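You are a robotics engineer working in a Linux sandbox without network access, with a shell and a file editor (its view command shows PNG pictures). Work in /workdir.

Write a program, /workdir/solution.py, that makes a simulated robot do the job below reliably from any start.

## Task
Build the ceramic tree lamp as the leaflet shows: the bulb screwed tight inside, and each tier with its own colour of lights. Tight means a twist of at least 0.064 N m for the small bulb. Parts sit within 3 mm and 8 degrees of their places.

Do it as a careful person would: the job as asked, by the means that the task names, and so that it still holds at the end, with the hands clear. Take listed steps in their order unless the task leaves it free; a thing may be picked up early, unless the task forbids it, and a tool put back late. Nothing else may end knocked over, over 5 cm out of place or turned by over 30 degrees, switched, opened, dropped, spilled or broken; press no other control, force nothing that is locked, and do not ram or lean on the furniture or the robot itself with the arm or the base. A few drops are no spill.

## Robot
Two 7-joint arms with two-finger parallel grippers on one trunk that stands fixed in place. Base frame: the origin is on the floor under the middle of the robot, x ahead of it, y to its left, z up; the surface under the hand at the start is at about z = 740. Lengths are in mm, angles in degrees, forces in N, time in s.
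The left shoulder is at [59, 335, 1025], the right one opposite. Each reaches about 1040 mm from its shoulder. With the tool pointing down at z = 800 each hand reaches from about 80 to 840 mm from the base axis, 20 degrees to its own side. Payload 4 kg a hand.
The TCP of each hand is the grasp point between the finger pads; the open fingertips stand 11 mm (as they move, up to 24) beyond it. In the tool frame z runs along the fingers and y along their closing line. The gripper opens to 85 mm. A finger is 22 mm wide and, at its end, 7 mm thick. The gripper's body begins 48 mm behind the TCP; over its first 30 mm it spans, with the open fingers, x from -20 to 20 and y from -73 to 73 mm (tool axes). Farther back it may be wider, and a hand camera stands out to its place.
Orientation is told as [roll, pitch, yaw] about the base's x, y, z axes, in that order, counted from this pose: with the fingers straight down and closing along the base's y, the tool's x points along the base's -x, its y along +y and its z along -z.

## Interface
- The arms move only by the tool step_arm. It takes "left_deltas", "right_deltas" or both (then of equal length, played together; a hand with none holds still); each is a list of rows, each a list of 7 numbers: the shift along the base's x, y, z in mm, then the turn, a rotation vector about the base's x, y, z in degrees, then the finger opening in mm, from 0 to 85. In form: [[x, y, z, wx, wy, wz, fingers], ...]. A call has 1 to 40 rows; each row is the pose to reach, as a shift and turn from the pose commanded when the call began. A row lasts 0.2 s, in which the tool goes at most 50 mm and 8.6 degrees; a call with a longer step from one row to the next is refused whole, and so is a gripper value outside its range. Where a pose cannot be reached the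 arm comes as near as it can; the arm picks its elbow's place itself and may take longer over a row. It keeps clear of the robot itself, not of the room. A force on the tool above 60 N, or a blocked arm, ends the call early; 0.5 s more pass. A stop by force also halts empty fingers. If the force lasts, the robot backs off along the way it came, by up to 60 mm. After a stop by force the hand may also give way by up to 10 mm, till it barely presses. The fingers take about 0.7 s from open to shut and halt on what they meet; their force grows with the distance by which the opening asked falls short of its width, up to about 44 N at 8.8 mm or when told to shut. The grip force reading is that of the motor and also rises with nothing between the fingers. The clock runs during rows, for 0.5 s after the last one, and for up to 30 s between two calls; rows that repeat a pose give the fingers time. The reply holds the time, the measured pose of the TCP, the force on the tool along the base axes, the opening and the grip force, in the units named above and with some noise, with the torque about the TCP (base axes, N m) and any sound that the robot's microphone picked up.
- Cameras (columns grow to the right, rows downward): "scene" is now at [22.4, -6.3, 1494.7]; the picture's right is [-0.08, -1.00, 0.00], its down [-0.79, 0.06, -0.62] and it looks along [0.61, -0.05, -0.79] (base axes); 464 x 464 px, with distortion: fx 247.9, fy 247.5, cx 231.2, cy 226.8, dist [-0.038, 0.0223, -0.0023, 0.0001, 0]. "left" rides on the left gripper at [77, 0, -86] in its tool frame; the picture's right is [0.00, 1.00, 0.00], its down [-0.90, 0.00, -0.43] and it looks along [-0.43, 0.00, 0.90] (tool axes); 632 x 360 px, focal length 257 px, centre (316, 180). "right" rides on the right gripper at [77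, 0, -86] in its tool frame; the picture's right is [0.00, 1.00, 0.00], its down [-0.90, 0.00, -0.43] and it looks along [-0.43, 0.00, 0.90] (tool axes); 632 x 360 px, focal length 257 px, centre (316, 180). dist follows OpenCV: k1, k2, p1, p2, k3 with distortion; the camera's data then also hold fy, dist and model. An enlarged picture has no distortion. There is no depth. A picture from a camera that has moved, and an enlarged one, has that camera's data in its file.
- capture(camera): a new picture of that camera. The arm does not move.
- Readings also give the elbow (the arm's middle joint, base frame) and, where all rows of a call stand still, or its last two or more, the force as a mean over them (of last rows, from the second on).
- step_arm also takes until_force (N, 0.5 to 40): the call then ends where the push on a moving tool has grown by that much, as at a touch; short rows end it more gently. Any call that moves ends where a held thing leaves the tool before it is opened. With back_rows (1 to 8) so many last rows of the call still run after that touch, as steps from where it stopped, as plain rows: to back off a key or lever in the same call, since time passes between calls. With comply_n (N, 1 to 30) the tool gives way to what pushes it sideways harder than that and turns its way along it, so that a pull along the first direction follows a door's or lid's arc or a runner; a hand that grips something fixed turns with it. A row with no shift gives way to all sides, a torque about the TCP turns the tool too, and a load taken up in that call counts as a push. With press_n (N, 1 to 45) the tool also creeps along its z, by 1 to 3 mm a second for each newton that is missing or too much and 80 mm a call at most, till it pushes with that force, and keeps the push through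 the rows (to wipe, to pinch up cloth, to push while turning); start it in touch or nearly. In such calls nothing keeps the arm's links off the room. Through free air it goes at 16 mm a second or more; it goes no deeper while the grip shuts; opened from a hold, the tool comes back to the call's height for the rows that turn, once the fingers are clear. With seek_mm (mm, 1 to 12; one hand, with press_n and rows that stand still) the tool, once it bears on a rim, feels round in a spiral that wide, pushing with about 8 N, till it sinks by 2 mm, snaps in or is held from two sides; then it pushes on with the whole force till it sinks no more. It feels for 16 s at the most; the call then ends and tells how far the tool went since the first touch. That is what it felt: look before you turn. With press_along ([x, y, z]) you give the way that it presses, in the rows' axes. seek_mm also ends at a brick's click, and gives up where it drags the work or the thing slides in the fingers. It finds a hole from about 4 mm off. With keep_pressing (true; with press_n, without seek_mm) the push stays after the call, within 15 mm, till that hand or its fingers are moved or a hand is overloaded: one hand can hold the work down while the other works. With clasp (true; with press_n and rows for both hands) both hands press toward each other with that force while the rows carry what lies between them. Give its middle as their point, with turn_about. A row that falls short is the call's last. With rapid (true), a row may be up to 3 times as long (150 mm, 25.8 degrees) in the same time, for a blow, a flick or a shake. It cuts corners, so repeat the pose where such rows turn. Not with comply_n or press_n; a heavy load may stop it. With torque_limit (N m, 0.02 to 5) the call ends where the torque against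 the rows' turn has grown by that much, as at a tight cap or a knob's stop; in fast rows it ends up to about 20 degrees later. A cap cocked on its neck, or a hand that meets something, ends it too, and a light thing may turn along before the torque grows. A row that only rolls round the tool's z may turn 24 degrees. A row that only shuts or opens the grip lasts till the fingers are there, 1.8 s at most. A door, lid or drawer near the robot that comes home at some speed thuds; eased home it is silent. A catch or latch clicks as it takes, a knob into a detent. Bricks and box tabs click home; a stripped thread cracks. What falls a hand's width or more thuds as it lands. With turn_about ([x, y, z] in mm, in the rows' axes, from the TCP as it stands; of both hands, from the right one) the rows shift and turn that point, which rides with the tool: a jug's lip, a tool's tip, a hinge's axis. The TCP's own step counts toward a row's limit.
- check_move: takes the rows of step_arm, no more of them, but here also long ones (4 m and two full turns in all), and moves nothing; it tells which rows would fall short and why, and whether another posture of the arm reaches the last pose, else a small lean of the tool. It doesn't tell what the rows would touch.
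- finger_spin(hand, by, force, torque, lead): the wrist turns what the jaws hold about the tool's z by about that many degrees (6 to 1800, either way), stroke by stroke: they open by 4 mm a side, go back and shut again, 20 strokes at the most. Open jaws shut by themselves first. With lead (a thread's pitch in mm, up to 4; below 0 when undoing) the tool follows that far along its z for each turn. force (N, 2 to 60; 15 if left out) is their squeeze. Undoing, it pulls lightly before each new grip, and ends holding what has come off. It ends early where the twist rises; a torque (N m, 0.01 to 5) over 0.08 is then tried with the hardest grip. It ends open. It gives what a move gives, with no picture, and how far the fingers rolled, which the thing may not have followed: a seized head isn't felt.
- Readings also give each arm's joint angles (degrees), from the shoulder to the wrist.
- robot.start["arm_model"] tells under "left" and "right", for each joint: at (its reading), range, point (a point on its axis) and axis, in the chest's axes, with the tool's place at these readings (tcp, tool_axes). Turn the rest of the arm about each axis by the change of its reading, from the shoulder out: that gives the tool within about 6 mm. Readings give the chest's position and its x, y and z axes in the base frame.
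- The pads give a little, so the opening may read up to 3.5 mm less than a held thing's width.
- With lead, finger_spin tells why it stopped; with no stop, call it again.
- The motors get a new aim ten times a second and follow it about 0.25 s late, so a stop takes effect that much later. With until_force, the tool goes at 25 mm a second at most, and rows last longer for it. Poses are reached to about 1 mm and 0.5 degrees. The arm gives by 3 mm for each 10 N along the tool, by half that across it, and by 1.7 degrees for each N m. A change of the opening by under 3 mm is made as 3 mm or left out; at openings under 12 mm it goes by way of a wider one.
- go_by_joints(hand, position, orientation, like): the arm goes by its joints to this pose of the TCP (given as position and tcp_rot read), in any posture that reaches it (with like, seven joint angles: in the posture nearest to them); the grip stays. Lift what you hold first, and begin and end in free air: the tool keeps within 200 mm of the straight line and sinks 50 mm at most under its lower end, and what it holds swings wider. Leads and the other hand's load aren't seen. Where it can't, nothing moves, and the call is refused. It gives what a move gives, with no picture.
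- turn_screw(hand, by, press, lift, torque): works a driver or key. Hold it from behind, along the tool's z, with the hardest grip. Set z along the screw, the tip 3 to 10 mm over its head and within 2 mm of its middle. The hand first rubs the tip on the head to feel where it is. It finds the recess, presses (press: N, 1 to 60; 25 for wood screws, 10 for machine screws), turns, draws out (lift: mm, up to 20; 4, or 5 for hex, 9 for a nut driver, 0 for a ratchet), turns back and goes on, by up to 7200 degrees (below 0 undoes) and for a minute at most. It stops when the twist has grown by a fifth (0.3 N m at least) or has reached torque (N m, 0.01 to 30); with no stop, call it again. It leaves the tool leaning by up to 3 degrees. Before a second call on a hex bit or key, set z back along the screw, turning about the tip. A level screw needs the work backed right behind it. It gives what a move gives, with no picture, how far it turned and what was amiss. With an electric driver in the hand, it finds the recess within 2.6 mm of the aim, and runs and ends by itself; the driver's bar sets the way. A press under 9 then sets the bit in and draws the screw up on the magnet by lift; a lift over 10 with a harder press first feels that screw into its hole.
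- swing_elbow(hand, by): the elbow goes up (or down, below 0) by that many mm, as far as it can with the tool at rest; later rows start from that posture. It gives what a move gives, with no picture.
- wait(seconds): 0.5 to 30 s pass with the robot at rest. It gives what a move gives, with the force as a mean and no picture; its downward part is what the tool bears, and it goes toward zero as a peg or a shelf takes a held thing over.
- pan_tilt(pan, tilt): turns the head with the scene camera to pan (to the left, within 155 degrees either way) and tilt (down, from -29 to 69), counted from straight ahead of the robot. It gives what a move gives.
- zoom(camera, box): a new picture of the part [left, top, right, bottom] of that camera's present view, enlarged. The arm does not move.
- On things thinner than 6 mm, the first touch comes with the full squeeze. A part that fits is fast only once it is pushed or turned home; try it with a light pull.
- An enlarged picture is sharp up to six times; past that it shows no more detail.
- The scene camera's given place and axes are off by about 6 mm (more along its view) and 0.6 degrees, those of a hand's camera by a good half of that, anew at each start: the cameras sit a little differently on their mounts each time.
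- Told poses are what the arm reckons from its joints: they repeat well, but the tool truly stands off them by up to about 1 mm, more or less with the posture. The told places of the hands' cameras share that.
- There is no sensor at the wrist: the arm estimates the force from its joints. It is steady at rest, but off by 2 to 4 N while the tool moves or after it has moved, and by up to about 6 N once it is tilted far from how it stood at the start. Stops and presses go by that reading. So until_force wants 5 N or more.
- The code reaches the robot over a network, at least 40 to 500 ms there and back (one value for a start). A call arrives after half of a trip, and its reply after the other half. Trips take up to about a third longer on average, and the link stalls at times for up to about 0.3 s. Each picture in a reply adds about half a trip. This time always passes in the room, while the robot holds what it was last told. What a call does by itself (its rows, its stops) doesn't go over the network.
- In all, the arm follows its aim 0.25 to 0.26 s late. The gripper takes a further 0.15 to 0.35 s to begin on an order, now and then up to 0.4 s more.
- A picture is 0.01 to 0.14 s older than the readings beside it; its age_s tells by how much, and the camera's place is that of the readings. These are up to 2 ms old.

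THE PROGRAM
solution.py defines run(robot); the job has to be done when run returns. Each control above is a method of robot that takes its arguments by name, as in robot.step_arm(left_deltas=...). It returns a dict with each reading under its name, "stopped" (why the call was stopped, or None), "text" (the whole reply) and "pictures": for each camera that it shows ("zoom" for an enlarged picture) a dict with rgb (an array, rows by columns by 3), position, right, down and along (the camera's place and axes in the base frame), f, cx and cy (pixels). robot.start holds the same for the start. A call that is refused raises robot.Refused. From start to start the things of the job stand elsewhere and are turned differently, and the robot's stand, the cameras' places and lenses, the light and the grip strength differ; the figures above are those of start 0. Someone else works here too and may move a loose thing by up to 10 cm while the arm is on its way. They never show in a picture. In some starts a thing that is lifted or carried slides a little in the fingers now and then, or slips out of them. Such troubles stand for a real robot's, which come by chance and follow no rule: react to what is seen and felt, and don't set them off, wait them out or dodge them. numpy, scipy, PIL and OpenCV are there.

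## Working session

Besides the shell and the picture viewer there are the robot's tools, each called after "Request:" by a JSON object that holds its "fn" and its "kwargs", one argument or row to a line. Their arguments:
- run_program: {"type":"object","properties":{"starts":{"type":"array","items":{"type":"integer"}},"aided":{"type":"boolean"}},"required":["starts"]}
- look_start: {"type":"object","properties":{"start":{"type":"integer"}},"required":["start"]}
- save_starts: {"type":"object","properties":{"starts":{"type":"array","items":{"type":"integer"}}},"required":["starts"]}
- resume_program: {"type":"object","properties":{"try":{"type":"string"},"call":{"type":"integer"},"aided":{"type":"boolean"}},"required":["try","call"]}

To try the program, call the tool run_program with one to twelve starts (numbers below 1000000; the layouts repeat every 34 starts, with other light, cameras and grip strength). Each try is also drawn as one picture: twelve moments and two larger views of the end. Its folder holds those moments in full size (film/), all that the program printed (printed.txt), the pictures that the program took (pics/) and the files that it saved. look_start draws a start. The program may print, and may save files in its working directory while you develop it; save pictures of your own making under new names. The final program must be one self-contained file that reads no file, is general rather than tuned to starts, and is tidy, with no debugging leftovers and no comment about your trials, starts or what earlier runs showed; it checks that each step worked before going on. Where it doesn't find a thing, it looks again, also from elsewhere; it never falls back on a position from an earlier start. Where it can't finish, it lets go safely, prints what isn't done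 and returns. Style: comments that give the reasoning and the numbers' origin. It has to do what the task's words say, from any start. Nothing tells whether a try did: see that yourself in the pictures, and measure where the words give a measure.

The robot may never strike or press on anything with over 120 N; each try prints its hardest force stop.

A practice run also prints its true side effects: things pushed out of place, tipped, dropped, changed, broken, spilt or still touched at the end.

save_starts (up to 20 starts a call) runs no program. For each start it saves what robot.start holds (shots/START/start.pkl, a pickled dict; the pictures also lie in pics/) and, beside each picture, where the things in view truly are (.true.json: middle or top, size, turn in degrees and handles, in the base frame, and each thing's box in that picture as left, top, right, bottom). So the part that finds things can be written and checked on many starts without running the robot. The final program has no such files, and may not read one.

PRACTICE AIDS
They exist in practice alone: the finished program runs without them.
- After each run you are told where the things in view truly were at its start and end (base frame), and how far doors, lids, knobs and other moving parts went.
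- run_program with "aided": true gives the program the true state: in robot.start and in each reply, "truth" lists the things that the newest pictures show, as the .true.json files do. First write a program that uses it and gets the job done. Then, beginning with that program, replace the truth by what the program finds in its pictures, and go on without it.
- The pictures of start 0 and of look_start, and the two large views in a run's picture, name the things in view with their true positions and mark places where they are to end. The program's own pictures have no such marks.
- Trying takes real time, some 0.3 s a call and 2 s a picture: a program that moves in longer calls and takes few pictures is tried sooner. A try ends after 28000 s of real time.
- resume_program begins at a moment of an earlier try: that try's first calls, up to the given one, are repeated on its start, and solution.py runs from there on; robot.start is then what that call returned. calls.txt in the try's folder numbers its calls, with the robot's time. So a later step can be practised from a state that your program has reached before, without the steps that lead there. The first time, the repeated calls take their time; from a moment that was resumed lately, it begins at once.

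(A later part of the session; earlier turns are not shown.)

```bash
cd /workdir/dev/src; cat j_put.py
```

```text
# ---------------------------------------------------------------- setting parts down

class Setter(Taker):
    def choose_goal(self, arm, seat):
        """The seat's pose that suits the grip best."""
        points, hand = self.obstacles(), arm.load.pose.inverse()
        costs = [placing_cost(arm, arm.load.kind, goal * hand, arm.opening, goal, seat.rise, points, leeway=1)
                 + abs(wrap((goal * hand).yaw - arm.aim.yaw)) / 300 for goal in seat.poses]
        if min(costs, default=math.inf) == math.inf:
            raise NoWay(f'the {arm.load} does not reach its place in this grip')
        return seat.poses[np.argmin(costs)]

    def aim(self, arm, seat):
        """Brings the load over the seat and measures both there.  Returns the load's goal."""
        def hover():
            return (goal * arm.load.pose.inverse()).shifted(seat.rise * UP)

        goal = self.choose_goal(arm, seat)
        say('put', arm.load, goal.p, np.array(turn_and_lean(hover())))  #D
        self.travel(arm, hover())
        if seat.mouth is None:
            self.check_load(arm, carried=True)
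        else:
            height, bore = seat.mouth
            mouth = standing(goal.p + height * UP)
            around = mouth(circle(2 * bore.radius + 8))
            view = self.check_load(arm, carried=True, also=[around])
            view.paint(view.hidden, arm.held.pieces, 1)
            found = find_hole(view, mouth, bore, 6)
            rec('mouth', arm, view, self, [], None if found is None else found - mouth.p)  #D
            if found is None:               # the load or a finger may hide it
                found = self.peep(arm, mouth, bore, around)
                self.travel(arm, hover())
                self.check_load(arm, carried=True)
            goal = goal.shifted(found - mouth.p)
        arm.follow(arm.line(hover(), 4))
        return goal

    def peep(self, arm, mouth, bore, around):
        """Looks for the mouth from a little aside.  If no such view can be had, the last measurement stands."""
        poses = list(itertools.islice(peeps(arm, mouth(circle(1.3 * bore.radius, count=8)), self.obstacles()), 0, 5, 4))
        for pose in poses:
            self.travel(arm, pose)
            arm.rest()
            view = arm.look(around)
            found = find_hole(view, mouth, bore, 8)
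            rec('mouth2', arm, view, self, [], None if found is None else found - mouth.p)  #D
            if found is not None:
                return found
        if poses:
            raise Trouble(f'the hole for the {arm.load} is not where it was')
        return mouth.p

    def feel_home(self, arm, place):
        """Lowers the load till it bears.  Where it stops short, it is tried again a little to each side."""
        start = 14.0
        for offset in np.vstack([np.zeros(3), circle(1.7, count=6)[[0, 3, 1, 4, 2, 5]], circle(3.4, count=10)]):
            spot = place.shifted(offset)
            arm.follow(arm.line(spot.shifted(start * UP), 5))
            stopped = arm.step(arm.line(spot.shifted(-10 * UP), 1.0), until_force=6)
            high = arm.pose.p[2] - place.p[2]
            say('  feel', offset, stopped and stopped[:30], high, arm.read('ft_force'), arm.opening)  #D
            arm.check_grip()
            if high < -8:
                raise Trouble(f'nothing bears the {arm.load} in its place')
            if high < (3 if arm.load.shape.fallen is None else 5):          # a miss leaves it 9 or more high
                return
            start = high + 3
            arm.follow([spot.shifted(start * UP)])
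        raise Stuck(f'the {arm.load} does not go home')

    def stir_home(self, arm, place):
        """Sets a light into a tier.  That tips under less force than the arm can feel, so the stem
        is stirred round just inside the rim, to find the hole, and stops 1 short of its seat."""
        arm.follow(arm.line(place.shifted((STEM + 4) * UP), 4))
        rim = place.shifted((STEM - 2.5) * UP)
        arm.follow(arm.line(rim, 2) + [rim.shifted(offset) for offset in circle(1.3, count=6)] + [rim])
        stopped = arm.step(arm.line(place.shifted(UP), 1.5), until_force=7)
        arm.rest(); rec('deep', arm, arm.look(arm.held.surroundings), self, [arm.held], stopped, arm.pose.p - place.p, arm.read('ft_force'))  #D
        if arm.pose.p[2] - place.p[2] > 7:
            raise Stuck(f'the {arm.load} does not go home')

    def let_go(self, arm):
        """Opens the fingers and draws them back.  Returns the part that was held."""
        thing = arm.held
        arm.fingers(min(85.0, arm.opening + RELEASE))
        arm.load = None
        return thing

    def seats_aside(self, thing, lying):
        """Where a part can wait, the roomiest places first: on bare table between the other things,
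        or in the tray's free holes if it is to stand on its stem."""
        shape, points = thing.shape, self.obstacles(thing, self.tray)
        on_stem = shape.fallen is not None and not lying
        if on_stem:
            spots = self.tray.pose(np.vstack([TRAY_HOLES, TRAY_STAR_HOLE]))
            least, apart = shape.radius + 8, 40
        else:
            points = np.vstack([points, self.tray.skin])
            spots = plane_grid(standing(self.tray.pose((0, 120, TABLE - TRAY_TOP))), 400, 12).reshape(-1, 3)
            spots = spots[np.all(spots[:, :2] @ self.table[:, :2].T + self.table[:, 2] < -15, axis=1)]
            least, apart = max(shape.radius, shape.height / 2) + 12, 60
        room = KDTree(points[points[:, 2] < TABLE + 80, :2]).query(spots[:, :2])[0]
        far = np.min([np.linalg.norm(spots - arm.shoulder, axis=1) for arm in self.arms], axis=0)
        chosen = []
        for i in np.argsort(0.15 * np.abs(far - 560) - np.minimum(room, 90)):
            if room[i] > least and len(chosen) < 6 and all(norm(spots[i] - spot) > apart for spot in chosen):
                chosen.append(spots[i])
        if on_stem:
            return [Seat(upright_at([spot - STEM * UP], self.tray.pose.yaw), mouth=(STEM, TRAY_HOLE)) for spot in chosen]
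        rest = Frame()
        if lying:                           # a round part keeps the side up that is up now
            R = thing.pose.R
            R = about('z', -bearing(R[:, 2])) @ R if abs(thing.pose.tilt - 90) < 20 else shape.fallen
            rest = Frame(-(np.vstack(shape.pieces) @ R[2]).min() * UP - R[:, 2] * shape.height / 2, R)
        return [Seat([frame * rest for frame in upright_at([spot])]) for spot in chosen]

    def set_aside(self, arm, seat):
        goal = self.aim(arm, seat)
        self.feel_home(arm, goal * arm.load.pose.inverse())
        self.loose.append(Thing(self.let_go(arm).kind, goal))
        arm.back_off()

    def put_away(self, arm):
        """Sets the load down wherever that can be done in the present grip."""
        for lying in {'bulb': [True], 'star': [False, True], **dict.fromkeys(LIGHTS, [False, True])}.get(arm.load.kind, [False]):
            for seat in self.seats_aside(arm.held, lying):
                with contextlib.suppress(NoWay):
                    return self.set_aside(arm, seat)
        raise Trouble(f'there is no place to set the {arm.load} down')

    def plan_stopover(self, thing, seat, limit):
        """Where no one grip suits both the part and its seat, it is set down on the way and taken anew.
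        Returns the plan for the first move and its seat, if either move costs less than the limit."""
        points, known, lying = self.obstacles(thing), {}, thing.pose.tilt > 20
        for aside in self.seats_aside(thing, lying):
            if not plan_move(self.arms, self.fee, thing, aside, points, limit):
                continue
            costs = []
            for pose in aside.poses[:24 if lying else 24 // thing.shape.sides]:
                onward = plan_move(self.arms, self.fee, Thing(thing.kind, pose), seat, points,
                                   min(limit, min(costs, default=math.inf) + 1.5), known)
                costs.append(onward.cost if onward else math.inf)
            good = [pose for pose, cost in zip(aside.poses, itertools.cycle(costs)) if cost < min(costs) + 1.5]
            aside = aside._replace(poses=good)
            plan = plan_move(self.arms, self.fee, thing, aside, points, limit) if good else None
            if plan:
                return plan, aside
        return None

    def make_room(self, things):
        """Sets aside the nearest neighbour of these parts that can be moved.  Tells whether there was one."""
        def gap(other):
            return min(norm(other.middle - thing.middle) for thing in things) - other.shape.radius

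        for other in sorted((other for other in self.loose if other not in things and gap(other) < 90), key=gap):
            for aside in self.seats_aside(other, other.pose.tilt > 20) if other.kind != 'base' else ():
                plan = plan_move(self.arms, self.fee, other, aside, self.obstacles(other))
                if plan:
                    say('make room', other)  #D
                    self.take(plan)
                    self.set_aside(plan.arm, aside)
                    return True
        return False

    def bring(self, kind, seat, lying):
        """Takes one of the standing or lying parts of this kind in a grip that suits the seat.  Returns the arm."""
        for _ in range(4):
            things = [thing for thing in self.loose if thing.kind == kind and (thing.pose.tilt > 20) == lying]
            best = None
            for thing in sorted(things, key=lambda thing: norm(thing.middle - seat.poses[0].p)):
                best = plan_move(self.arms, self.fee, thing, seat, self.obstacles(thing),
                                 best.cost if best else math.inf) or best
            # Turning a part upright costs about 7 at best.  A stopover has to be plainly better.
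            limit = best.cost - 2.5 if best else math.inf
            ways = (self.plan_stopover(thing, seat, limit) for thing in things if limit > 4 + 5 * lying)
            stopover = next(filter(None, ways), None)
            if stopover:
                say('stopover; direct', best and best.cost)  #D
                self.take(stopover[0])
                self.set_aside(stopover[0].arm, stopover[1])
            elif best:
                self.take(best)
                return best.arm
            elif not (things and self.make_room(things)):
                break
        raise Trouble(f'no hand can bring the {Thing(kind, None)} to its place')

    def fetch(self, kind, seat):
        """Takes a part of this kind for the seat.  Returns the arm.  Fallen lights and a
        fallen star are first stood up in the tray, where there is room for a leaning hand."""
        things = self.at_hand(kind)
        if kind != 'bulb' and all(thing.pose.tilt > 20 for thing in things):
            holes = self.seats_aside(things[0], lying=False)
            holes = holes[0]._replace(poses=[pose for hole in holes[:3] for pose in hole.poses])
            self.set_aside(self.bring(kind, holes, lying=True), holes)
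        return self.bring(kind, seat, lying=kind == 'bulb')
```

```bash
cd /workdir/dev/src; cat k_build.py; cat ../dbg.py
```

```text
# ---------------------------------------------------------------- building the lamp

class Builder(Setter):
    def __init__(self, robot):
        super().__init__(robot)
        self.switch = None                  # the way that the switch faces, counted from the base's x axis
        self.screwed = 0.0                  # how far the bulb has been turned
        self.tight = False

    def part(self, kind):
        return next(thing for thing in self.tree if thing.kind == kind)

    def steps_left(self):
        """The parts that are not on the lamp yet, in the leaflet's order."""
        kinds = ['base', 'bulb', *(kind for tier, colour in zip(TIERS, self.colours or LIGHTS)
                                   for kind in (tier, *[colour] * 4)), 'tip', 'star']
        for thing in self.tree:
            kinds.remove(thing.kind)
        return kinds

    def seat_for(self, kind):
        base = self.part('base').pose
        if kind == 'bulb':                  # it stands 9 deep in the socket before its thread bites
            return Seat(upright_at([base(37 * UP)]), mouth=(9.0, SOCKET))
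        if kind == 'star':                  # on the leaflet it faces the way that the switch does
            return Seat(upright_at([self.part('tip').pose((42 - STEM) * UP)], base.yaw + self.switch + 90, 2),
                        mouth=(STEM, CAP_HOLE))
        if kind in LIGHTS:
            tier = self.part(TIERS[self.colours.index(kind)])
            places = [place for place in tier.pose(tier.shape.sockets - STEM * UP)
                      if all(norm(place - thing.pose.p) > 10 for thing in self.tree)]
            return Seat(upright_at(places), mouth=(STEM - CHAMFER, HOLE))
        stack = ('base', *TIERS, 'tip')
        below = self.part(stack[stack.index(kind) - 1])
        # Each collar has 2 degrees of play, which is not to add up.  The large tier comes down over the bulb.
        yaw = below.pose.yaw + np.clip(wrap(base.yaw - below.pose.yaw, 90), -1, 1)
        return Seat(upright_at([below.pose(below.shape.shoulder * UP)], yaw, 4), 68.0 if kind == 'large' else 26.0)

    # ---- the base and the bulb

    def move_base(self, pose):
        base, *bulb = self.tree
        base.pose = pose
        for thing in bulb:
            thing.pose = standing((*pose.p[:2], thing.pose.p[2]))

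    def measure_base(self):
        """Returns the arm that looked."""
        base = self.part('base')
        arm = self.nearest_arm(base.pose(90 * UP))
        view = self.look_at(arm, base.pose(circle(23, 46, 4)), base.skin)
        pose = fit_base(view, base.pose, 25)
        rec('base', arm, view, self, self.tree, pose and pose.p, pose and pose.yaw)  #D
        if pose is None:
            raise Trouble('the base is not where it was')
        self.move_base(pose)
        return arm

    def follow_base(self, view):
        """Till the first tier is on, the base may be moved like any loose thing."""
        built, self.tree = self.tree, []
        found = self.strangers(view, 'white', ['base'])
        self.tree = built
        if found and norm(found[0].pose.p - built[0].pose.p) > 4:
            self.move_base(found[0].pose)
            self.switch = None

    def begin_with_base(self):
        if not self.tree:
            self.tree.append(self.at_hand('base')[0])
            self.loose.remove(self.tree[0])
        self.switch = self.find_switch(self.measure_base(), self.tree[0])
        say('switch', wrap(self.tree[0].pose.yaw + self.switch))  #D

    def find_switch(self, arm, base):
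        """The switch is in line with one side of the boss.  The head sees the near sides, a hand the others."""
        def look(view):
            for way in list(unknown):
                side = standing(base.pose.p, base.pose.yaw + way)
                if in_sight(view.camera.p, side((62, 0, 10)), self.obstacles(base)):
                    seen = shows_switch(view, side)
                    if seen is not None:
                        unknown[:] = [way] if seen else [other for other in unknown if other != way]
                    if seen:
                        return

        unknown = [0, 90, 180, 270]
        look(self.head_look(base.surroundings))
        for skip, way in itertools.product((0, 1), list(unknown)):
            if len(unknown) > 1 and way in unknown:
                side = standing(base.pose.p, base.pose.yaw + way)
                with contextlib.suppress(NoWay):
                    look(self.look_at(arm, side([(135, 0, 10)]), side(circle(30, 10, x=62)), skip=skip))
        if len({way % 180 for way in unknown}) != 1:
            raise Trouble('the switch on the base is not in sight')
        return unknown[0]

    def screw_tight(self):
        """Turns the bulb till the twist rises to 0.1 N m twice running: that is well over the 0.064 asked
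        for, and under the 0.15 at which the base would turn along on the table.  The thread has a
        pitch of 2.7 and two and a half turns; a bulb that jams much sooner is cocked, and is set anew."""
        bulb = self.part('bulb')
        place = bulb.pose((29 + fingertips(bulb.shape.width)) * UP)
        arm = self.nearest_arm(place)
        if arm.white is None:
            self.calibrate(arm)
        arm.grip = bulb.shape.width + 20
        grasp = tool_pose(place, arm.outward(place))
        self.travel(arm, grasp.shifted(STANDOFF * UP))
        if arm.step(arm.line(grasp, 4), until_force=10):
            arm.back_off()
            raise Trouble('the fingers met something on their way to the bulb')
        arm.fingers(0.0)
        if abs(arm.opening - bulb.shape.width) > 4:
            arm.fingers(bulb.shape.width + 20)
            arm.back_off()
            self.tree.remove(bulb)
            raise Trouble('the bulb is not in its socket')
        stops = 0
        while stops < 2 and self.screwed < 1800:
            reply = self.link.call('finger_spin', hand=arm.side, by=12 if stops else 360, force=15, torque=0.1, lead=2.7)
            say('  spin', arm.pose.p, arm.pose.yaw, reply['fingers rolled'], reply['stopped'])  #D
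            stops = stops + 1 if 'twist' in (reply['stopped'] or '') else 0
            self.screwed += max(20, abs(reply['fingers rolled']))
        if stops < 2 or self.screwed < 650:
            self.unscrew(arm)
            raise Stuck('the bulb does not run true in its thread')
        self.tight = True
        bulb.pose = bulb.pose.shifted(-7 * UP)
        arm.aim = arm.pose
        arm.fingers(bulb.shape.width + 20)
        arm.back_off()
        self.measure_base()                 # it may have turned along a little

    def unscrew(self, arm):
        """Ends with the bulb in the fingers, over its socket."""
        bulb = self.part('bulb')
        self.link.call('finger_spin', hand=arm.side, by=-min(self.screwed, 1000) - 180, force=15, lead=-2.7)
        say('  unscrew', txt(self))  #D
        self.screwed, arm.aim = 0.0, arm.pose
        arm.fingers(0.0)
        self.tree.remove(bulb)
        arm.load = Thing('bulb', arm.pose.inverse() * standing(arm.pose.p - (29 + fingertips(bulb.shape.width)) * UP))
        arm.step(arm.line(arm.aim.shifted(20 * UP), 2), until_force=5)

    # ---- the other parts

    def add(self, kind):
        """Fetches a part, unless it is in a hand already, sets it on the lamp and checks it there."""
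        seat = self.seat_for(kind)
        arm = self.busy if self.busy and self.busy.load else self.fetch(kind, seat)
        goal = self.aim(arm, seat)
        (self.stir_home if kind in LIGHTS else self.feel_home)(arm, goal * arm.load.pose.inverse())
        thing = Thing(self.let_go(arm).kind, goal)
        self.tree.append(thing)
        arm.back_off()
        if kind != 'bulb':                  # that shows when it is screwed in
            (self.check_ornament if thing.shape.holes is None else self.check_tier)(arm, thing)

    def check_ornament(self, arm, thing):
        """Makes sure that a light or the star stands in its place, if need be from a second side."""
        def shows(view):
            fitted, overlap = fit_on_level(view, self.mask_for(view, thing.shape.colour, thing), thing)
            pose, fit = fit_by_edges(view, thing, np.eye(3), [(-2.4, 2.4)] * 2 + [(0, 0)] * 4)
            rec('placed', arm, view, self, [Thing(thing.kind, pose)], overlap, fit, pose.p - thing.pose.p, fitted.pose.p - thing.pose.p)  #D
            return overlap > 0.6 and norm(fitted.pose.p - thing.pose.p) < 3.5 or fit > 0.6

        arm.rest()
        if not (shows(arm.look(thing.surroundings)) or shows(self.look_at(arm, [thing.middle], thing.surroundings, skip=1))):
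            self.tree.remove(thing)
            raise Trouble(f'the {thing} is not in its place')

    def check_tier(self, arm, thing):
        """Measures a tier or the tip from above.  One that sits high or aslant counts as loose again."""
        view = self.look_at(arm, thing.pose(thing.shape.holes), thing.skin)
        pose, count = fit_by_holes(view, thing, np.eye(3), np.array([5.0, 5, 5, 3, 3, 5]))
        exact = fit_exactly(view, thing, 6)
        rec('seated', arm, view, self, [Thing(thing.kind, pose)], count, pose.p - thing.pose.p, pose.tilt, exact and exact.p - thing.pose.p, exact and wrap(exact.yaw - thing.pose.yaw, 90))  #D
        if exact is None or abs(pose.p[2] - thing.pose.p[2]) > 4 or pose.tilt > 4:
            self.tree.remove(thing)
            if count:
                self.loose.append(Thing(thing.kind, pose))
            raise Trouble(f'the {thing} does not sit in its place')
        thing.pose = standing(exact.p, exact.yaw if thing.kind in TIERS else thing.pose.yaw)

    def inspect(self):
        """A last look, for a light that has come out again."""
        view = self.overview()
        rec('end', None, view, self, [], [str(t) for t in self.tree if t.kind in LIGHTS and self.is_gone(view, t)])  #D
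        self.tree = [thing for thing in self.tree if thing.kind not in LIGHTS or not self.is_gone(view, thing)]
        if self.steps_left():
            raise Trouble('a light is missing from the lamp')

    # ---- the whole job

    def advance(self, tries):
        """Does what is due next, for which so many tries have failed."""
        if self.table is None:
            self.take_stock(aside=8 * tries * (-1) ** tries)
            say('ready', self.colours, [str(t) for t in self.loose if t.pose.tilt > 20], len(self.loose))  #D
        elif self.switch is None:
            self.begin_with_base()
        elif 'bulb' not in self.steps_left() and not self.tight:
            self.screw_tight()
        else:
            self.add(self.steps_left()[0])
        if not self.steps_left():
            self.inspect()

    def recover(self, trouble, tries):
        """A part in the hand gets a second try as it is held; then it is set down.
        After that, and after any other surprise, the whole table is looked at anew."""
        arm = self.busy
        if arm and arm.load:
            arm.rest()
            arm.check_grip()
            if isinstance(trouble, Stuck) and arm.load.kind == 'tip':       # its square is hard to see
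                arm.load.pose = arm.load.pose * standing((0, 0, 0), 45)
            if tries % 2 and not isinstance(trouble, NoWay):
                return
            self.put_away(arm)
        if self.table is not None and not (isinstance(trouble, NoWay) and tries % 2):
            view = self.overview()
            if 0 < len(self.tree) <= 2:
                self.follow_base(view)
            self.survey(view)

    def build(self):
        """Goes through the steps.  The eighth trouble in a row without getting further ends the job."""
        self.clear_the_view()
        trouble, tries, furthest = None, 0, 0
        while self.steps_left():
            try:
                if trouble:
                    self.recover(trouble, tries)
                checkpoint(self)  #D
                self.advance(tries)
                trouble = None
            except Trouble as new:
                trouble, tries = new, tries + 1
                if tries == 8:
                    raise
                print(f'Trying again: {trouble}.')
                say('TROUBLE', self.busy and (self.busy.pose.p, self.busy.opening))  #D
            done = (self.table is not None) + len(self.tree) + self.tight
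            if not trouble and done > furthest:
                furthest, tries, self.failures = done, 0, []

    def retire(self):
        """Sets down what is held and takes the hand away, as far as that can be done."""
        with contextlib.suppress(Trouble):
            if self.busy and self.busy.load:
                self.put_away(self.busy)
            self.park()


def run(robot):
    begin(robot)  #D
    if RESUME: Builder.__init__ = lambda s, r: None  #D
    builder = Builder(robot)
    if RESUME: builder = resumed(robot)  #D
    try:
        builder.build()
        print('The lamp is built.')
    except Trouble as trouble:
        builder.retire()
        left = [str(Thing(kind, None)) for kind in builder.steps_left()]
        print(f'Given up: {trouble}.  Not on the lamp: {", ".join(left)}.' + ('' if builder.tight else '  The bulb is not tight.'))
    finish(builder)  #D


# ---- DEV helpers
import sys,pickle,time,os
np.set_printoptions(precision=1,suppress=True,linewidth=200)
DEV=dict(calls=0,recs=[],t0=time.time())
def fmt(x):
    if isinstance(x,(float,np.floating)): return f'{x:.2f}'
    if isinstance(x,np.ndarray): return '['+' '.join(f'{v:.1f}' for v in x.ravel())+']'
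    if isinstance(x,(tuple,list)): return '('+' '.join(map(fmt,x))+')'
    return str(x)
def say(*a):
    print(f"{DEV['link'].readings['time']:5.0f}" if 'link' in DEV else '',*map(fmt,a))
def begin(robot):
    sys.stdout=open('log.txt','w',buffering=1); os.makedirs('rec',exist_ok=True); DEV['jf']=open('joints.txt','w',buffering=1)
    init=Link.__init__
    def i2(s,r): init(s,r); DEV['link']=s
    Link.__init__=i2
    call=Link.call
    def c2(s,control,**k):
        r=call(s,control,**k); DEV['calls']+=1
        if control in('step_arm','swing_elbow','go_by_joints','finger_spin'):
            side=k.get('hand') or ('left' if 'left_deltas' in k else 'right'); DEV['jf'].write(f"{DEV['calls']} {control} {side} {r[side+'_joint angles']} {r[side+'_position']}\n")
        if 'out of reach' in r['text']: say('   REACH',[l for l in r['text'].split('\n') if 'out of reach' in l])
        for l in r['text'].split('\n'):
            if 'heard' in l: say('   HEARD',l)
        if r.get('stopped') and 'until_force' not in k and control!='finger_spin': say('   STOP',control,r['stopped'])
        return r
    Link.call=c2
def pack(t): return (t.kind,t.pose.p,t.pose.R)
def rec(tag,arm,v,B,things,*info):
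    n=len(DEV['recs']); say(f'  #{n}',tag,*info)
    cv2.imwrite(f'rec/{n}.jpg',v.rgb[:,:,::-1],[cv2.IMWRITE_JPEG_QUALITY,95,cv2.IMWRITE_JPEG_SAMPLING_FACTOR,cv2.IMWRITE_JPEG_SAMPLING_FACTOR_444])
    DEV['recs'].append(dict(n=n,tag=tag,view=dict(position=v.told.p,right=v.told.R[:,0],down=v.told.R[:,1],along=v.told.R[:,2],f=v.f,cx=v.middle[0]+.5,cy=v.middle[1]+.5),
        camera=(v.camera.p,v.camera.R),white=v.white,side=arm and arm.side,hand=arm and (arm.pose.p,arm.pose.R),opening=arm and arm.opening,load=arm and arm.load and pack(arm.load),
        things=[pack(t) for t in things],tree=[pack(t) for t in B.tree],loose=[pack(t) for t in B.loose],tray=pack(B.tray),info=fmt(info)))
    pickle.dump(dict(recs=DEV['recs'],leaflet=B.leaflet,backdrop=B.backdrop,table=getattr(B,'table',None),centre=B.centre,colours=B.colours,switch=B.switch),open('recs.pkl','wb'))
def truth(B,name):
    T=B.link.readings.get('truth') or []; T=T['things'] if isinstance(T,dict) else T
    return [{k:t[k] for k in ('centre','yaw','tilt','foot_top_z') if k in t} for t in T if name in t['name']]
def txt(B,arm=None):
    other={'left':'right','right':'left'}.get((arm or B.busy or B.arms[0]).side)
    return ' | '.join(l for l in B.link.readings['text'].split('\n') if not any(k in l for k in ('joint angles','elbow:','chest','head pan','truth',other+'_','time:')))
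def finish(B):
    say('END real',time.time()-DEV['t0'],'cpu',time.process_time())
    if B.tree and B.steps_left():
        try:
            v=B.head_look(np.vstack([t.skin for t in B.tree])); rec('end',None,v,B,[])
        except Exception as e: say('no end picture',e)
def checkpoint(B):
    def flat(x):
        if isinstance(x,Frame): return ('F',x.p,x.R)
        if isinstance(x,Thing): return ('T',x.kind,flat(x.pose))
        if isinstance(x,Arm): return ('A',x.side)
        if isinstance(x,list): return ('L',[flat(y) for y in x])
        if isinstance(x,tuple): return ('U',[flat(y) for y in x])
        return ('V',x)
    st=dict(B={k:flat(v) for k,v in B.__dict__.items() if k not in('link','arms')},arms=[{k:flat(v) for k,v in a.__dict__.items() if k!='link'} for a in B.arms],model=B.link.robot.start.get('arm_model'))
    os.makedirs('cp',exist_ok=True); pickle.dump(st,open(f"cp/{DEV['calls']}.pkl",'wb')); say('== step',B.steps_left()[0],'after call',DEV['calls'])
def resumed(robot):
    import base64
    st=pickle.loads(base64.b64decode(RESUME)); B=Builder.__new__(Builder); B.link=Link(robot); B.arms=[Arm.__new__(Arm),Arm.__new__(Arm)]
    def full(x):
        k=x[0]
        return Frame(x[1],x[2]) if k=='F' else Thing(x[1],full(x[2])) if k=='T' else B.arms[x[1]=='right'] if k=='A' else [full(y) for y in x[1]] if k=='L' else tuple(full(y) for y in x[1]) if k=='U' else x[1]
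    for a,d in zip(B.arms,st['arms']): a.link=B.link; a.__dict__.update({k:full(v) for k,v in d.items()})
    B.__dict__.update(DEFAULTS); B.__dict__.update({k:full(v) for k,v in st['B'].items()}); B.clear_the_view=lambda:None; DEV['calls']=RESUME_CALL
    return B
RESUME=None; DEFAULTS={}
```

```bash
cd /workdir/dev/src; cat b_view.py
```

```text
# ---------------------------------------------------------------- pictures

Bore = collections.namedtuple('Bore', 'radius cap', defaults=(0.0,))     # a round hole; the radius of a pale cap round it
UNKNOWN = 2                         # in a mask: neither the colour nor its absence can be seen here


def white_of(rgb):
    """A camera's colour cast, from the palest pixels that are not burnt out: the leaflet and the base."""
    pixels = rgb.reshape(-1, 3).astype(np.float32)
    pixels = pixels[pixels.max(1) < 253]
    white = pixels[pixels.min(1) >= np.percentile(pixels.min(1), 98.5)].mean(0)
    return white / white[1]


class View:
    """A picture without distortion and the camera that took it, which truly sits at `fix` in its told frame."""

    def __init__(self, picture, fix=Frame(), white=1.0):
        self.rgb, self.white = np.asarray(picture['rgb']), white
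        self.size = np.array(self.rgb.shape[1::-1])
        self.told = Frame(picture['position'], np.array([picture[k] for k in ('right', 'down', 'along')]).T)
        self.camera = self.told * fix
        self.f = float(picture['f'])
        self.middle = np.array([picture['cx'], picture['cy']]) - 0.5        # pixel 0 spans 0 to 1
        self.hidden = np.zeros(self.rgb.shape[:2], np.uint8)                # what the hand covers

    def project(self, points):
        seen = (np.asarray(points, float) - self.camera.p) @ self.camera.R
        return self.f * seen[..., :2] / np.maximum(seen[..., 2:], 1) + self.middle

    def rays(self, uv):
        uv = (np.asarray(uv, float) - self.middle) / self.f
        return np.concatenate([uv, np.ones_like(uv[..., :1])], -1) @ self.camera.R.T

    def at_height(self, uv, z):
        rays = self.rays(uv)
        return self.camera.p + rays * (z - self.camera.p[2]) / np.minimum(rays[..., 2:], -1e-3)

    def scale(self, point):
        """Pixels to the mm at that point."""
        return self.f / max(1.0, (point - self.camera.p) @ self.camera.R[:, 2])

    def shows(self, points):
        uv = self.project(points)
        inside = np.all((uv > 0) & (uv < self.size - 1), axis=-1)
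        u, v = np.moveaxis(np.clip(uv, 0, self.size - 1).astype(int), -1, 0)
        return inside & (self.hidden[v, u] == 0)

    def sample(self, image, points):
        """The image's values at a two-dimensional array of points."""
        return cv2.remap(image, self.project(points).astype(np.float32), None, cv2.INTER_LINEAR)

    def tint(self, points):
        """The middling colour at a two-dimensional array of points, with green as 1."""
        colour = np.median(self.sample(self.rgb, points)[self.shows(points)], axis=0)
        return colour / colour[1]

    def paint(self, image, pieces, value, wider=0):
        """Paints the outlines of convex pieces into an image of the picture's size."""
        for piece in pieces:
            ahead = (piece - self.camera.p) @ self.camera.R[:, 2] - 25      # what is nearer than 25 is cut off
            if ahead.max() <= 0:
                continue
            cuts = [(piece[i] * ahead[j] - piece[j] * ahead[i]) / (ahead[j] - ahead[i])
                    for i in np.flatnonzero(ahead <= 0) for j in np.flatnonzero(ahead > 0)]
            outline = cv2.convexHull(self.project(np.vstack([piece[ahead > 0], *cuts])).astype(np.int32))
            cv2.fillConvexPoly(image, outline, value)
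            if wider:
                cv2.polylines(image, [outline], True, value, 2 * int(wider) + 1)

    def channels(self):
        return np.moveaxis(cv2.GaussianBlur(self.rgb.astype(np.float32), (0, 0), 0.8) / self.white, 2, 0) + 2

    def pale(self):
        """Bright for white and for wood, dark for holes and strong colours."""
        return np.ascontiguousarray(np.minimum(self.channels[0], self.channels[1]))

    def slopes(self):
        """The relative change of each colour from pixel to pixel, along u and along v."""
        levels = cv2.GaussianBlur(np.log(self.rgb.astype(np.float32) + 20), (0, 0), 1.3)
        return np.gradient(levels, axis=1), np.gradient(levels, axis=0)

    def mask(self, colour):
        """Where the picture has this colour.  The bounds are ratios, which shade hardly changes,
        and lie midway between the parts' colours and those of the table and the tray."""
        r, g, b = self.channels
        bright = np.percentile(r[::4, ::4], 85)
        found = {'red': lambda: (r > 2.1 * g) & (r > 2.3 * b) & (r > 0.2 * bright),
                 'blue': lambda: (b > 1.4 * g) & (b > 1.5 * r) & (b > 0.12 * bright),
                 'yellow': lambda: (g > 0.5 * r) & (g < r) & (((r + g) / 2 - 2 * b > 0.28 * bright)
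                                                              | (g < 0.74 * r) & (b < 0.39 * r) & (r > 0.8 * bright)),
                 'green': lambda: (g > 1.2 * r) & (g > 1.15 * b) & (g > 0.07 * bright),
                 'white': lambda: (b > 0.78 * r) & (abs(g - r) < 0.16 * g) & (g > 0.6 * bright)}[colour]()
        return np.where(self.hidden, UNKNOWN, found).astype(np.uint8)


def plane_grid(frame, half, step):
    """Points on a square in the frame's xy plane: rows along y, columns along x."""
    line = np.arange(-round(half / step), round(half / step) + 1) * step
    x, y = np.meshgrid(line, line)
    return frame(np.stack([x, y, 0 * x], -1))


def hole_map(view, grid, step, radius):
    """How much each point of the grid looks like a dark hole with a pale rim all round, 0 to 1."""
    flat = view.sample(view.pale, grid)
    reach = math.ceil(1.9 * radius / step)
    y, x = np.mgrid[-reach:reach + 1, -reach:reach + 1] * step
    rim = (np.hypot(x, y) > 1.3 * radius) & (np.hypot(x, y) < 1.9 * radius)

    def mean(region):
        return cv2.filter2D(flat, -1, region.astype(np.float32) / region.sum())

    rims = np.min([mean(rim & (side >= 0)) for side in (x, -x, y, -y)], axis=0)
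    return np.maximum(rims - mean(np.hypot(x, y) < 0.85 * radius), 0) / (rims + 25) * view.shows(grid)


def fit_ring(view, frame, radius, dark_inside=True):
    """The middle of a round edge near the frame's origin and in its xy plane, or None."""
    span = min(0.4 * radius, 6)
    ways, radii = circle(1, count=48), radius + np.linspace(-span, span, 41)
    middle = np.zeros(3)
    for _ in range(3):
        spokes = frame(middle + ways[:, None] * radii[:, None])
        rise = np.gradient(cv2.GaussianBlur(view.sample(view.pale, spokes), (7, 1), 0), axis=1)
        rise *= 1 if dark_inside else -1
        edge = radii[rise.argmax(1)]
        usable = (rise.max(1) > 0.25 * np.percentile(rise.max(1), 75)) & view.shows(spokes).all(1)
        terms, slop = np.c_[ways[:, :2], np.ones(48)], 0.1 * span + 0.3 / view.scale(frame.p)
        weight = usable * 1.0
        for width in (6, 4, 2, 1, 1):
            x, y, size = np.linalg.lstsq(terms * weight[:, None], edge * weight, rcond=None)[0]
            miss = np.abs(terms @ (x, y, size) - edge)
            weight = usable / (1 + (miss / (width * slop)) ** 2)
        middle = middle + (x, y, 0)
    if np.mean(usable & (miss < 1.5 * slop)) < 0.6 or abs(size - radius) > 0.55 * span:
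        return None
    return frame(middle)


def find_hole(view, frame, bore, within):
    """The middle of a dark round hole up to `within` from the frame's origin, or None."""
    step = bore.radius / 5
    grid = plane_grid(frame, within + 2 * bore.radius, step)
    score = hole_map(view, grid, step, bore.radius) * (np.linalg.norm(grid - frame.p, axis=-1) <= within)
    if score.max() < 0.25:
        return None
    rough = Frame(grid.reshape(-1, 3)[score.argmax()], frame.R)
    middle = fit_ring(view, rough, bore.radius)
    if middle is None and bore.cap:                 # a glint may wipe out the hole's edge
        middle = fit_ring(view, rough, bore.cap, dark_inside=False)
    return middle


def fit_outline(view, mask, pieces, pose_of, spread):
    """Fits the outline of convex pieces to a mask.  pose_of(x) is their pose for the unknowns
    x, which are expected within `spread` of 0.  Returns the pose and the overlap, 0 to 1."""
    first = pose_of(np.zeros(len(spread)))
    corners = view.project(first(np.vstack(pieces)))
    span = np.ptp(corners, axis=0).max()
    low = np.maximum(corners.min(0) - 0.3 * span, 0).astype(int)
    high = np.minimum(corners.max(0) + 0.3 * span, view.size).astype(int)
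    if (high - low).min() < 4:
        return first, 0.0
    cell = max(1.0, span / 48)                      # 48 cells along the thing are plenty
    size = np.maximum(2, (high - low) / cell).astype(int)
    seen, hidden = (cv2.resize((mask[low[1]:high[1], low[0]:high[0]] == value).astype(np.float32), tuple(size),
                               interpolation=cv2.INTER_AREA) for value in (1, UNKNOWN))
    cells = (np.argwhere(hidden < 0.2)[:, ::-1] + 0.5) * (high - low) / size + low - 0.5

    def depth(pose):
        """How far each cell lies outside the outline, in cells."""
        nearest = np.full(len(cells), np.inf)
        for piece in pieces:
            uv = view.project(pose(piece))
            hull = uv[cv2.convexHull(uv.astype(np.float32), returnPoints=False)[:, 0]]
            sides = np.roll(hull, -1, 0) - hull
            normals = sides[:, ::-1] * (1, -1) / np.maximum(np.hypot(*sides.T), 1e-9)[:, None]
            nearest = np.minimum(nearest, (cells @ normals.T - (hull * normals).sum(1)).max(1))
        return nearest / cell

    if len(cells) < 20:
        return first, 0.0
    x = np.zeros(len(spread))
    for blur in (3.0, 0.8):
        soft = cv2.GaussianBlur(seen, (0, 0), blur) / (cv2.GaussianBlur(1 - hidden, (0, 0), blur) + 1e-3)
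        soft = soft[hidden < 0.2]
        x = least_squares(lambda x: np.r_[0.5 - 0.5 * np.tanh(0.85 * depth(pose_of(x)) / blur) - soft, x / spread],
                          x, x_scale=spread, max_nfev=12, ftol=1e-3).x
    inside, seen = depth(pose_of(x)) < 0, seen[hidden < 0.2]
    return pose_of(x), float(seen[inside].sum() / max(inside.sum() + seen[~inside].sum(), 12))


def contour(view, pieces, spacing):
    """Points along the joint outline of convex pieces, with its normals in the picture."""
    hulls = [piece[cv2.convexHull(view.project(piece).astype(np.float32), returnPoints=False)[:, 0]] for piece in pieces]
    outlines = [view.project(hull).astype(np.float32) for hull in hulls]
    points, normals = [], []
    for hull, outline in zip(hulls, outlines):
        ring = np.vstack([hull, hull[:1]])
        length = np.r_[0, np.cumsum(np.linalg.norm(np.diff(view.project(ring), axis=0), axis=1))]
        steps = np.arange(0, length[-1], spacing * view.scale(hull[0]))
        here, ahead = (np.array([np.interp(steps + k, length, axis) for axis in ring.T]).T for k in (0, 1))
        for point, uv, onward in zip(here, view.project(here), view.project(ahead)):
            if all(cv2.pointPolygonTest(other, tuple(uv), True) < -1 for other in outlines if other is not outline):
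                points.append(point)
                normals.append(unit(onward - uv)[::-1] * (1, -1))
    return np.array(points), np.array(normals)


def edge_strength(view, points, normals):
    """How well each row of points lies on edges with these normals, 0 to 1; hidden points count as 0.3."""
    along_u, along_v = (view.sample(slope, points) for slope in view.slopes)
    across = np.linalg.norm(along_u * normals[:, :1] + along_v * normals[:, 1:], axis=-1)
    along = np.linalg.norm(along_v * normals[:, :1] - along_u * normals[:, 1:], axis=-1)
    strength = np.maximum(across - along, 0)
    return np.where(view.shows(points), strength / (strength + 0.06), 0.3).mean(-1)


def find_pattern(view, frame, half, bore, pattern, merit):
    """Looks for a pattern of dark holes up to `half` from the frame, in its xy plane.  Of the
    poses that fit, the one with the most holes plus merit(pose) wins.  Returns it, fitted to the
    holes' exact middles, and those by their number in the pattern; or None and no holes."""
    step = bore.radius / 4
    grid = plane_grid(frame, half, step)
    score = hole_map(view, grid, step, bore.radius)
    spots = grid[(score > 0.3) & (score == cv2.dilate(score, np.ones((13, 13), np.uint8)))]
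    apart = cdist(pattern, pattern)
    pitch = apart[apart > 0].min()
    best, pose = 0, None
    for i, j in np.argwhere(abs(cdist(spots, spots) - pitch) < 1 + 0.04 * pitch):
        for k, m in np.argwhere(abs(apart - pitch) < 0.1) if i < j else ():
            R = about('z', bearing(spots[j] - spots[i]) - bearing(pattern[m] - pattern[k]))
            trial = Frame((spots[i] + spots[j] - R @ (pattern[k] + pattern[m])) / 2, R)
            value = np.exp(-(cdist(trial(pattern), spots).min(1) / 5) ** 2).sum()
            if value + 3 > best and (value := value + merit(trial)) > best:
                best, pose = value, trial
    if pose is None:
        return None, {}
    holes = {k: find_hole(view, standing(p), bore, 5) for k, p in enumerate(pose(pattern))}
    holes = {k: p for k, p in holes.items() if p is not None}
    if len(holes) < 2:
        return None, {}
    model, seen = pattern[list(holes)], np.array(list(holes.values()))
    a, b = (points[:, :2] @ (1, 1j) for points in (model - model.mean(0), seen - seen.mean(0)))
    R = about('z', np.angle(np.vdot(a, b), deg=True))
    return Frame(seen.mean(0) - R @ model.mean(0), R), holes


def blobs(mask, least):
    """The connected parts of a mask with at least that many pixels, as (u, v) lists, largest first."""
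    count, labels, stats, _ = cv2.connectedComponentsWithStats(mask)
    large = sorted((i for i in range(1, count) if stats[i, 4] >= least), key=lambda i: -stats[i, 4])
    return [np.argwhere(labels == i)[:, ::-1] for i in large]


def filled(mask):
    """The mask without its holes."""
    outlines, _ = cv2.findContours(mask, cv2.RETR_EXTERNAL, cv2.CHAIN_APPROX_SIMPLE)
    return cv2.drawContours(np.zeros_like(mask), outlines, -1, 1, cv2.FILLED)
```

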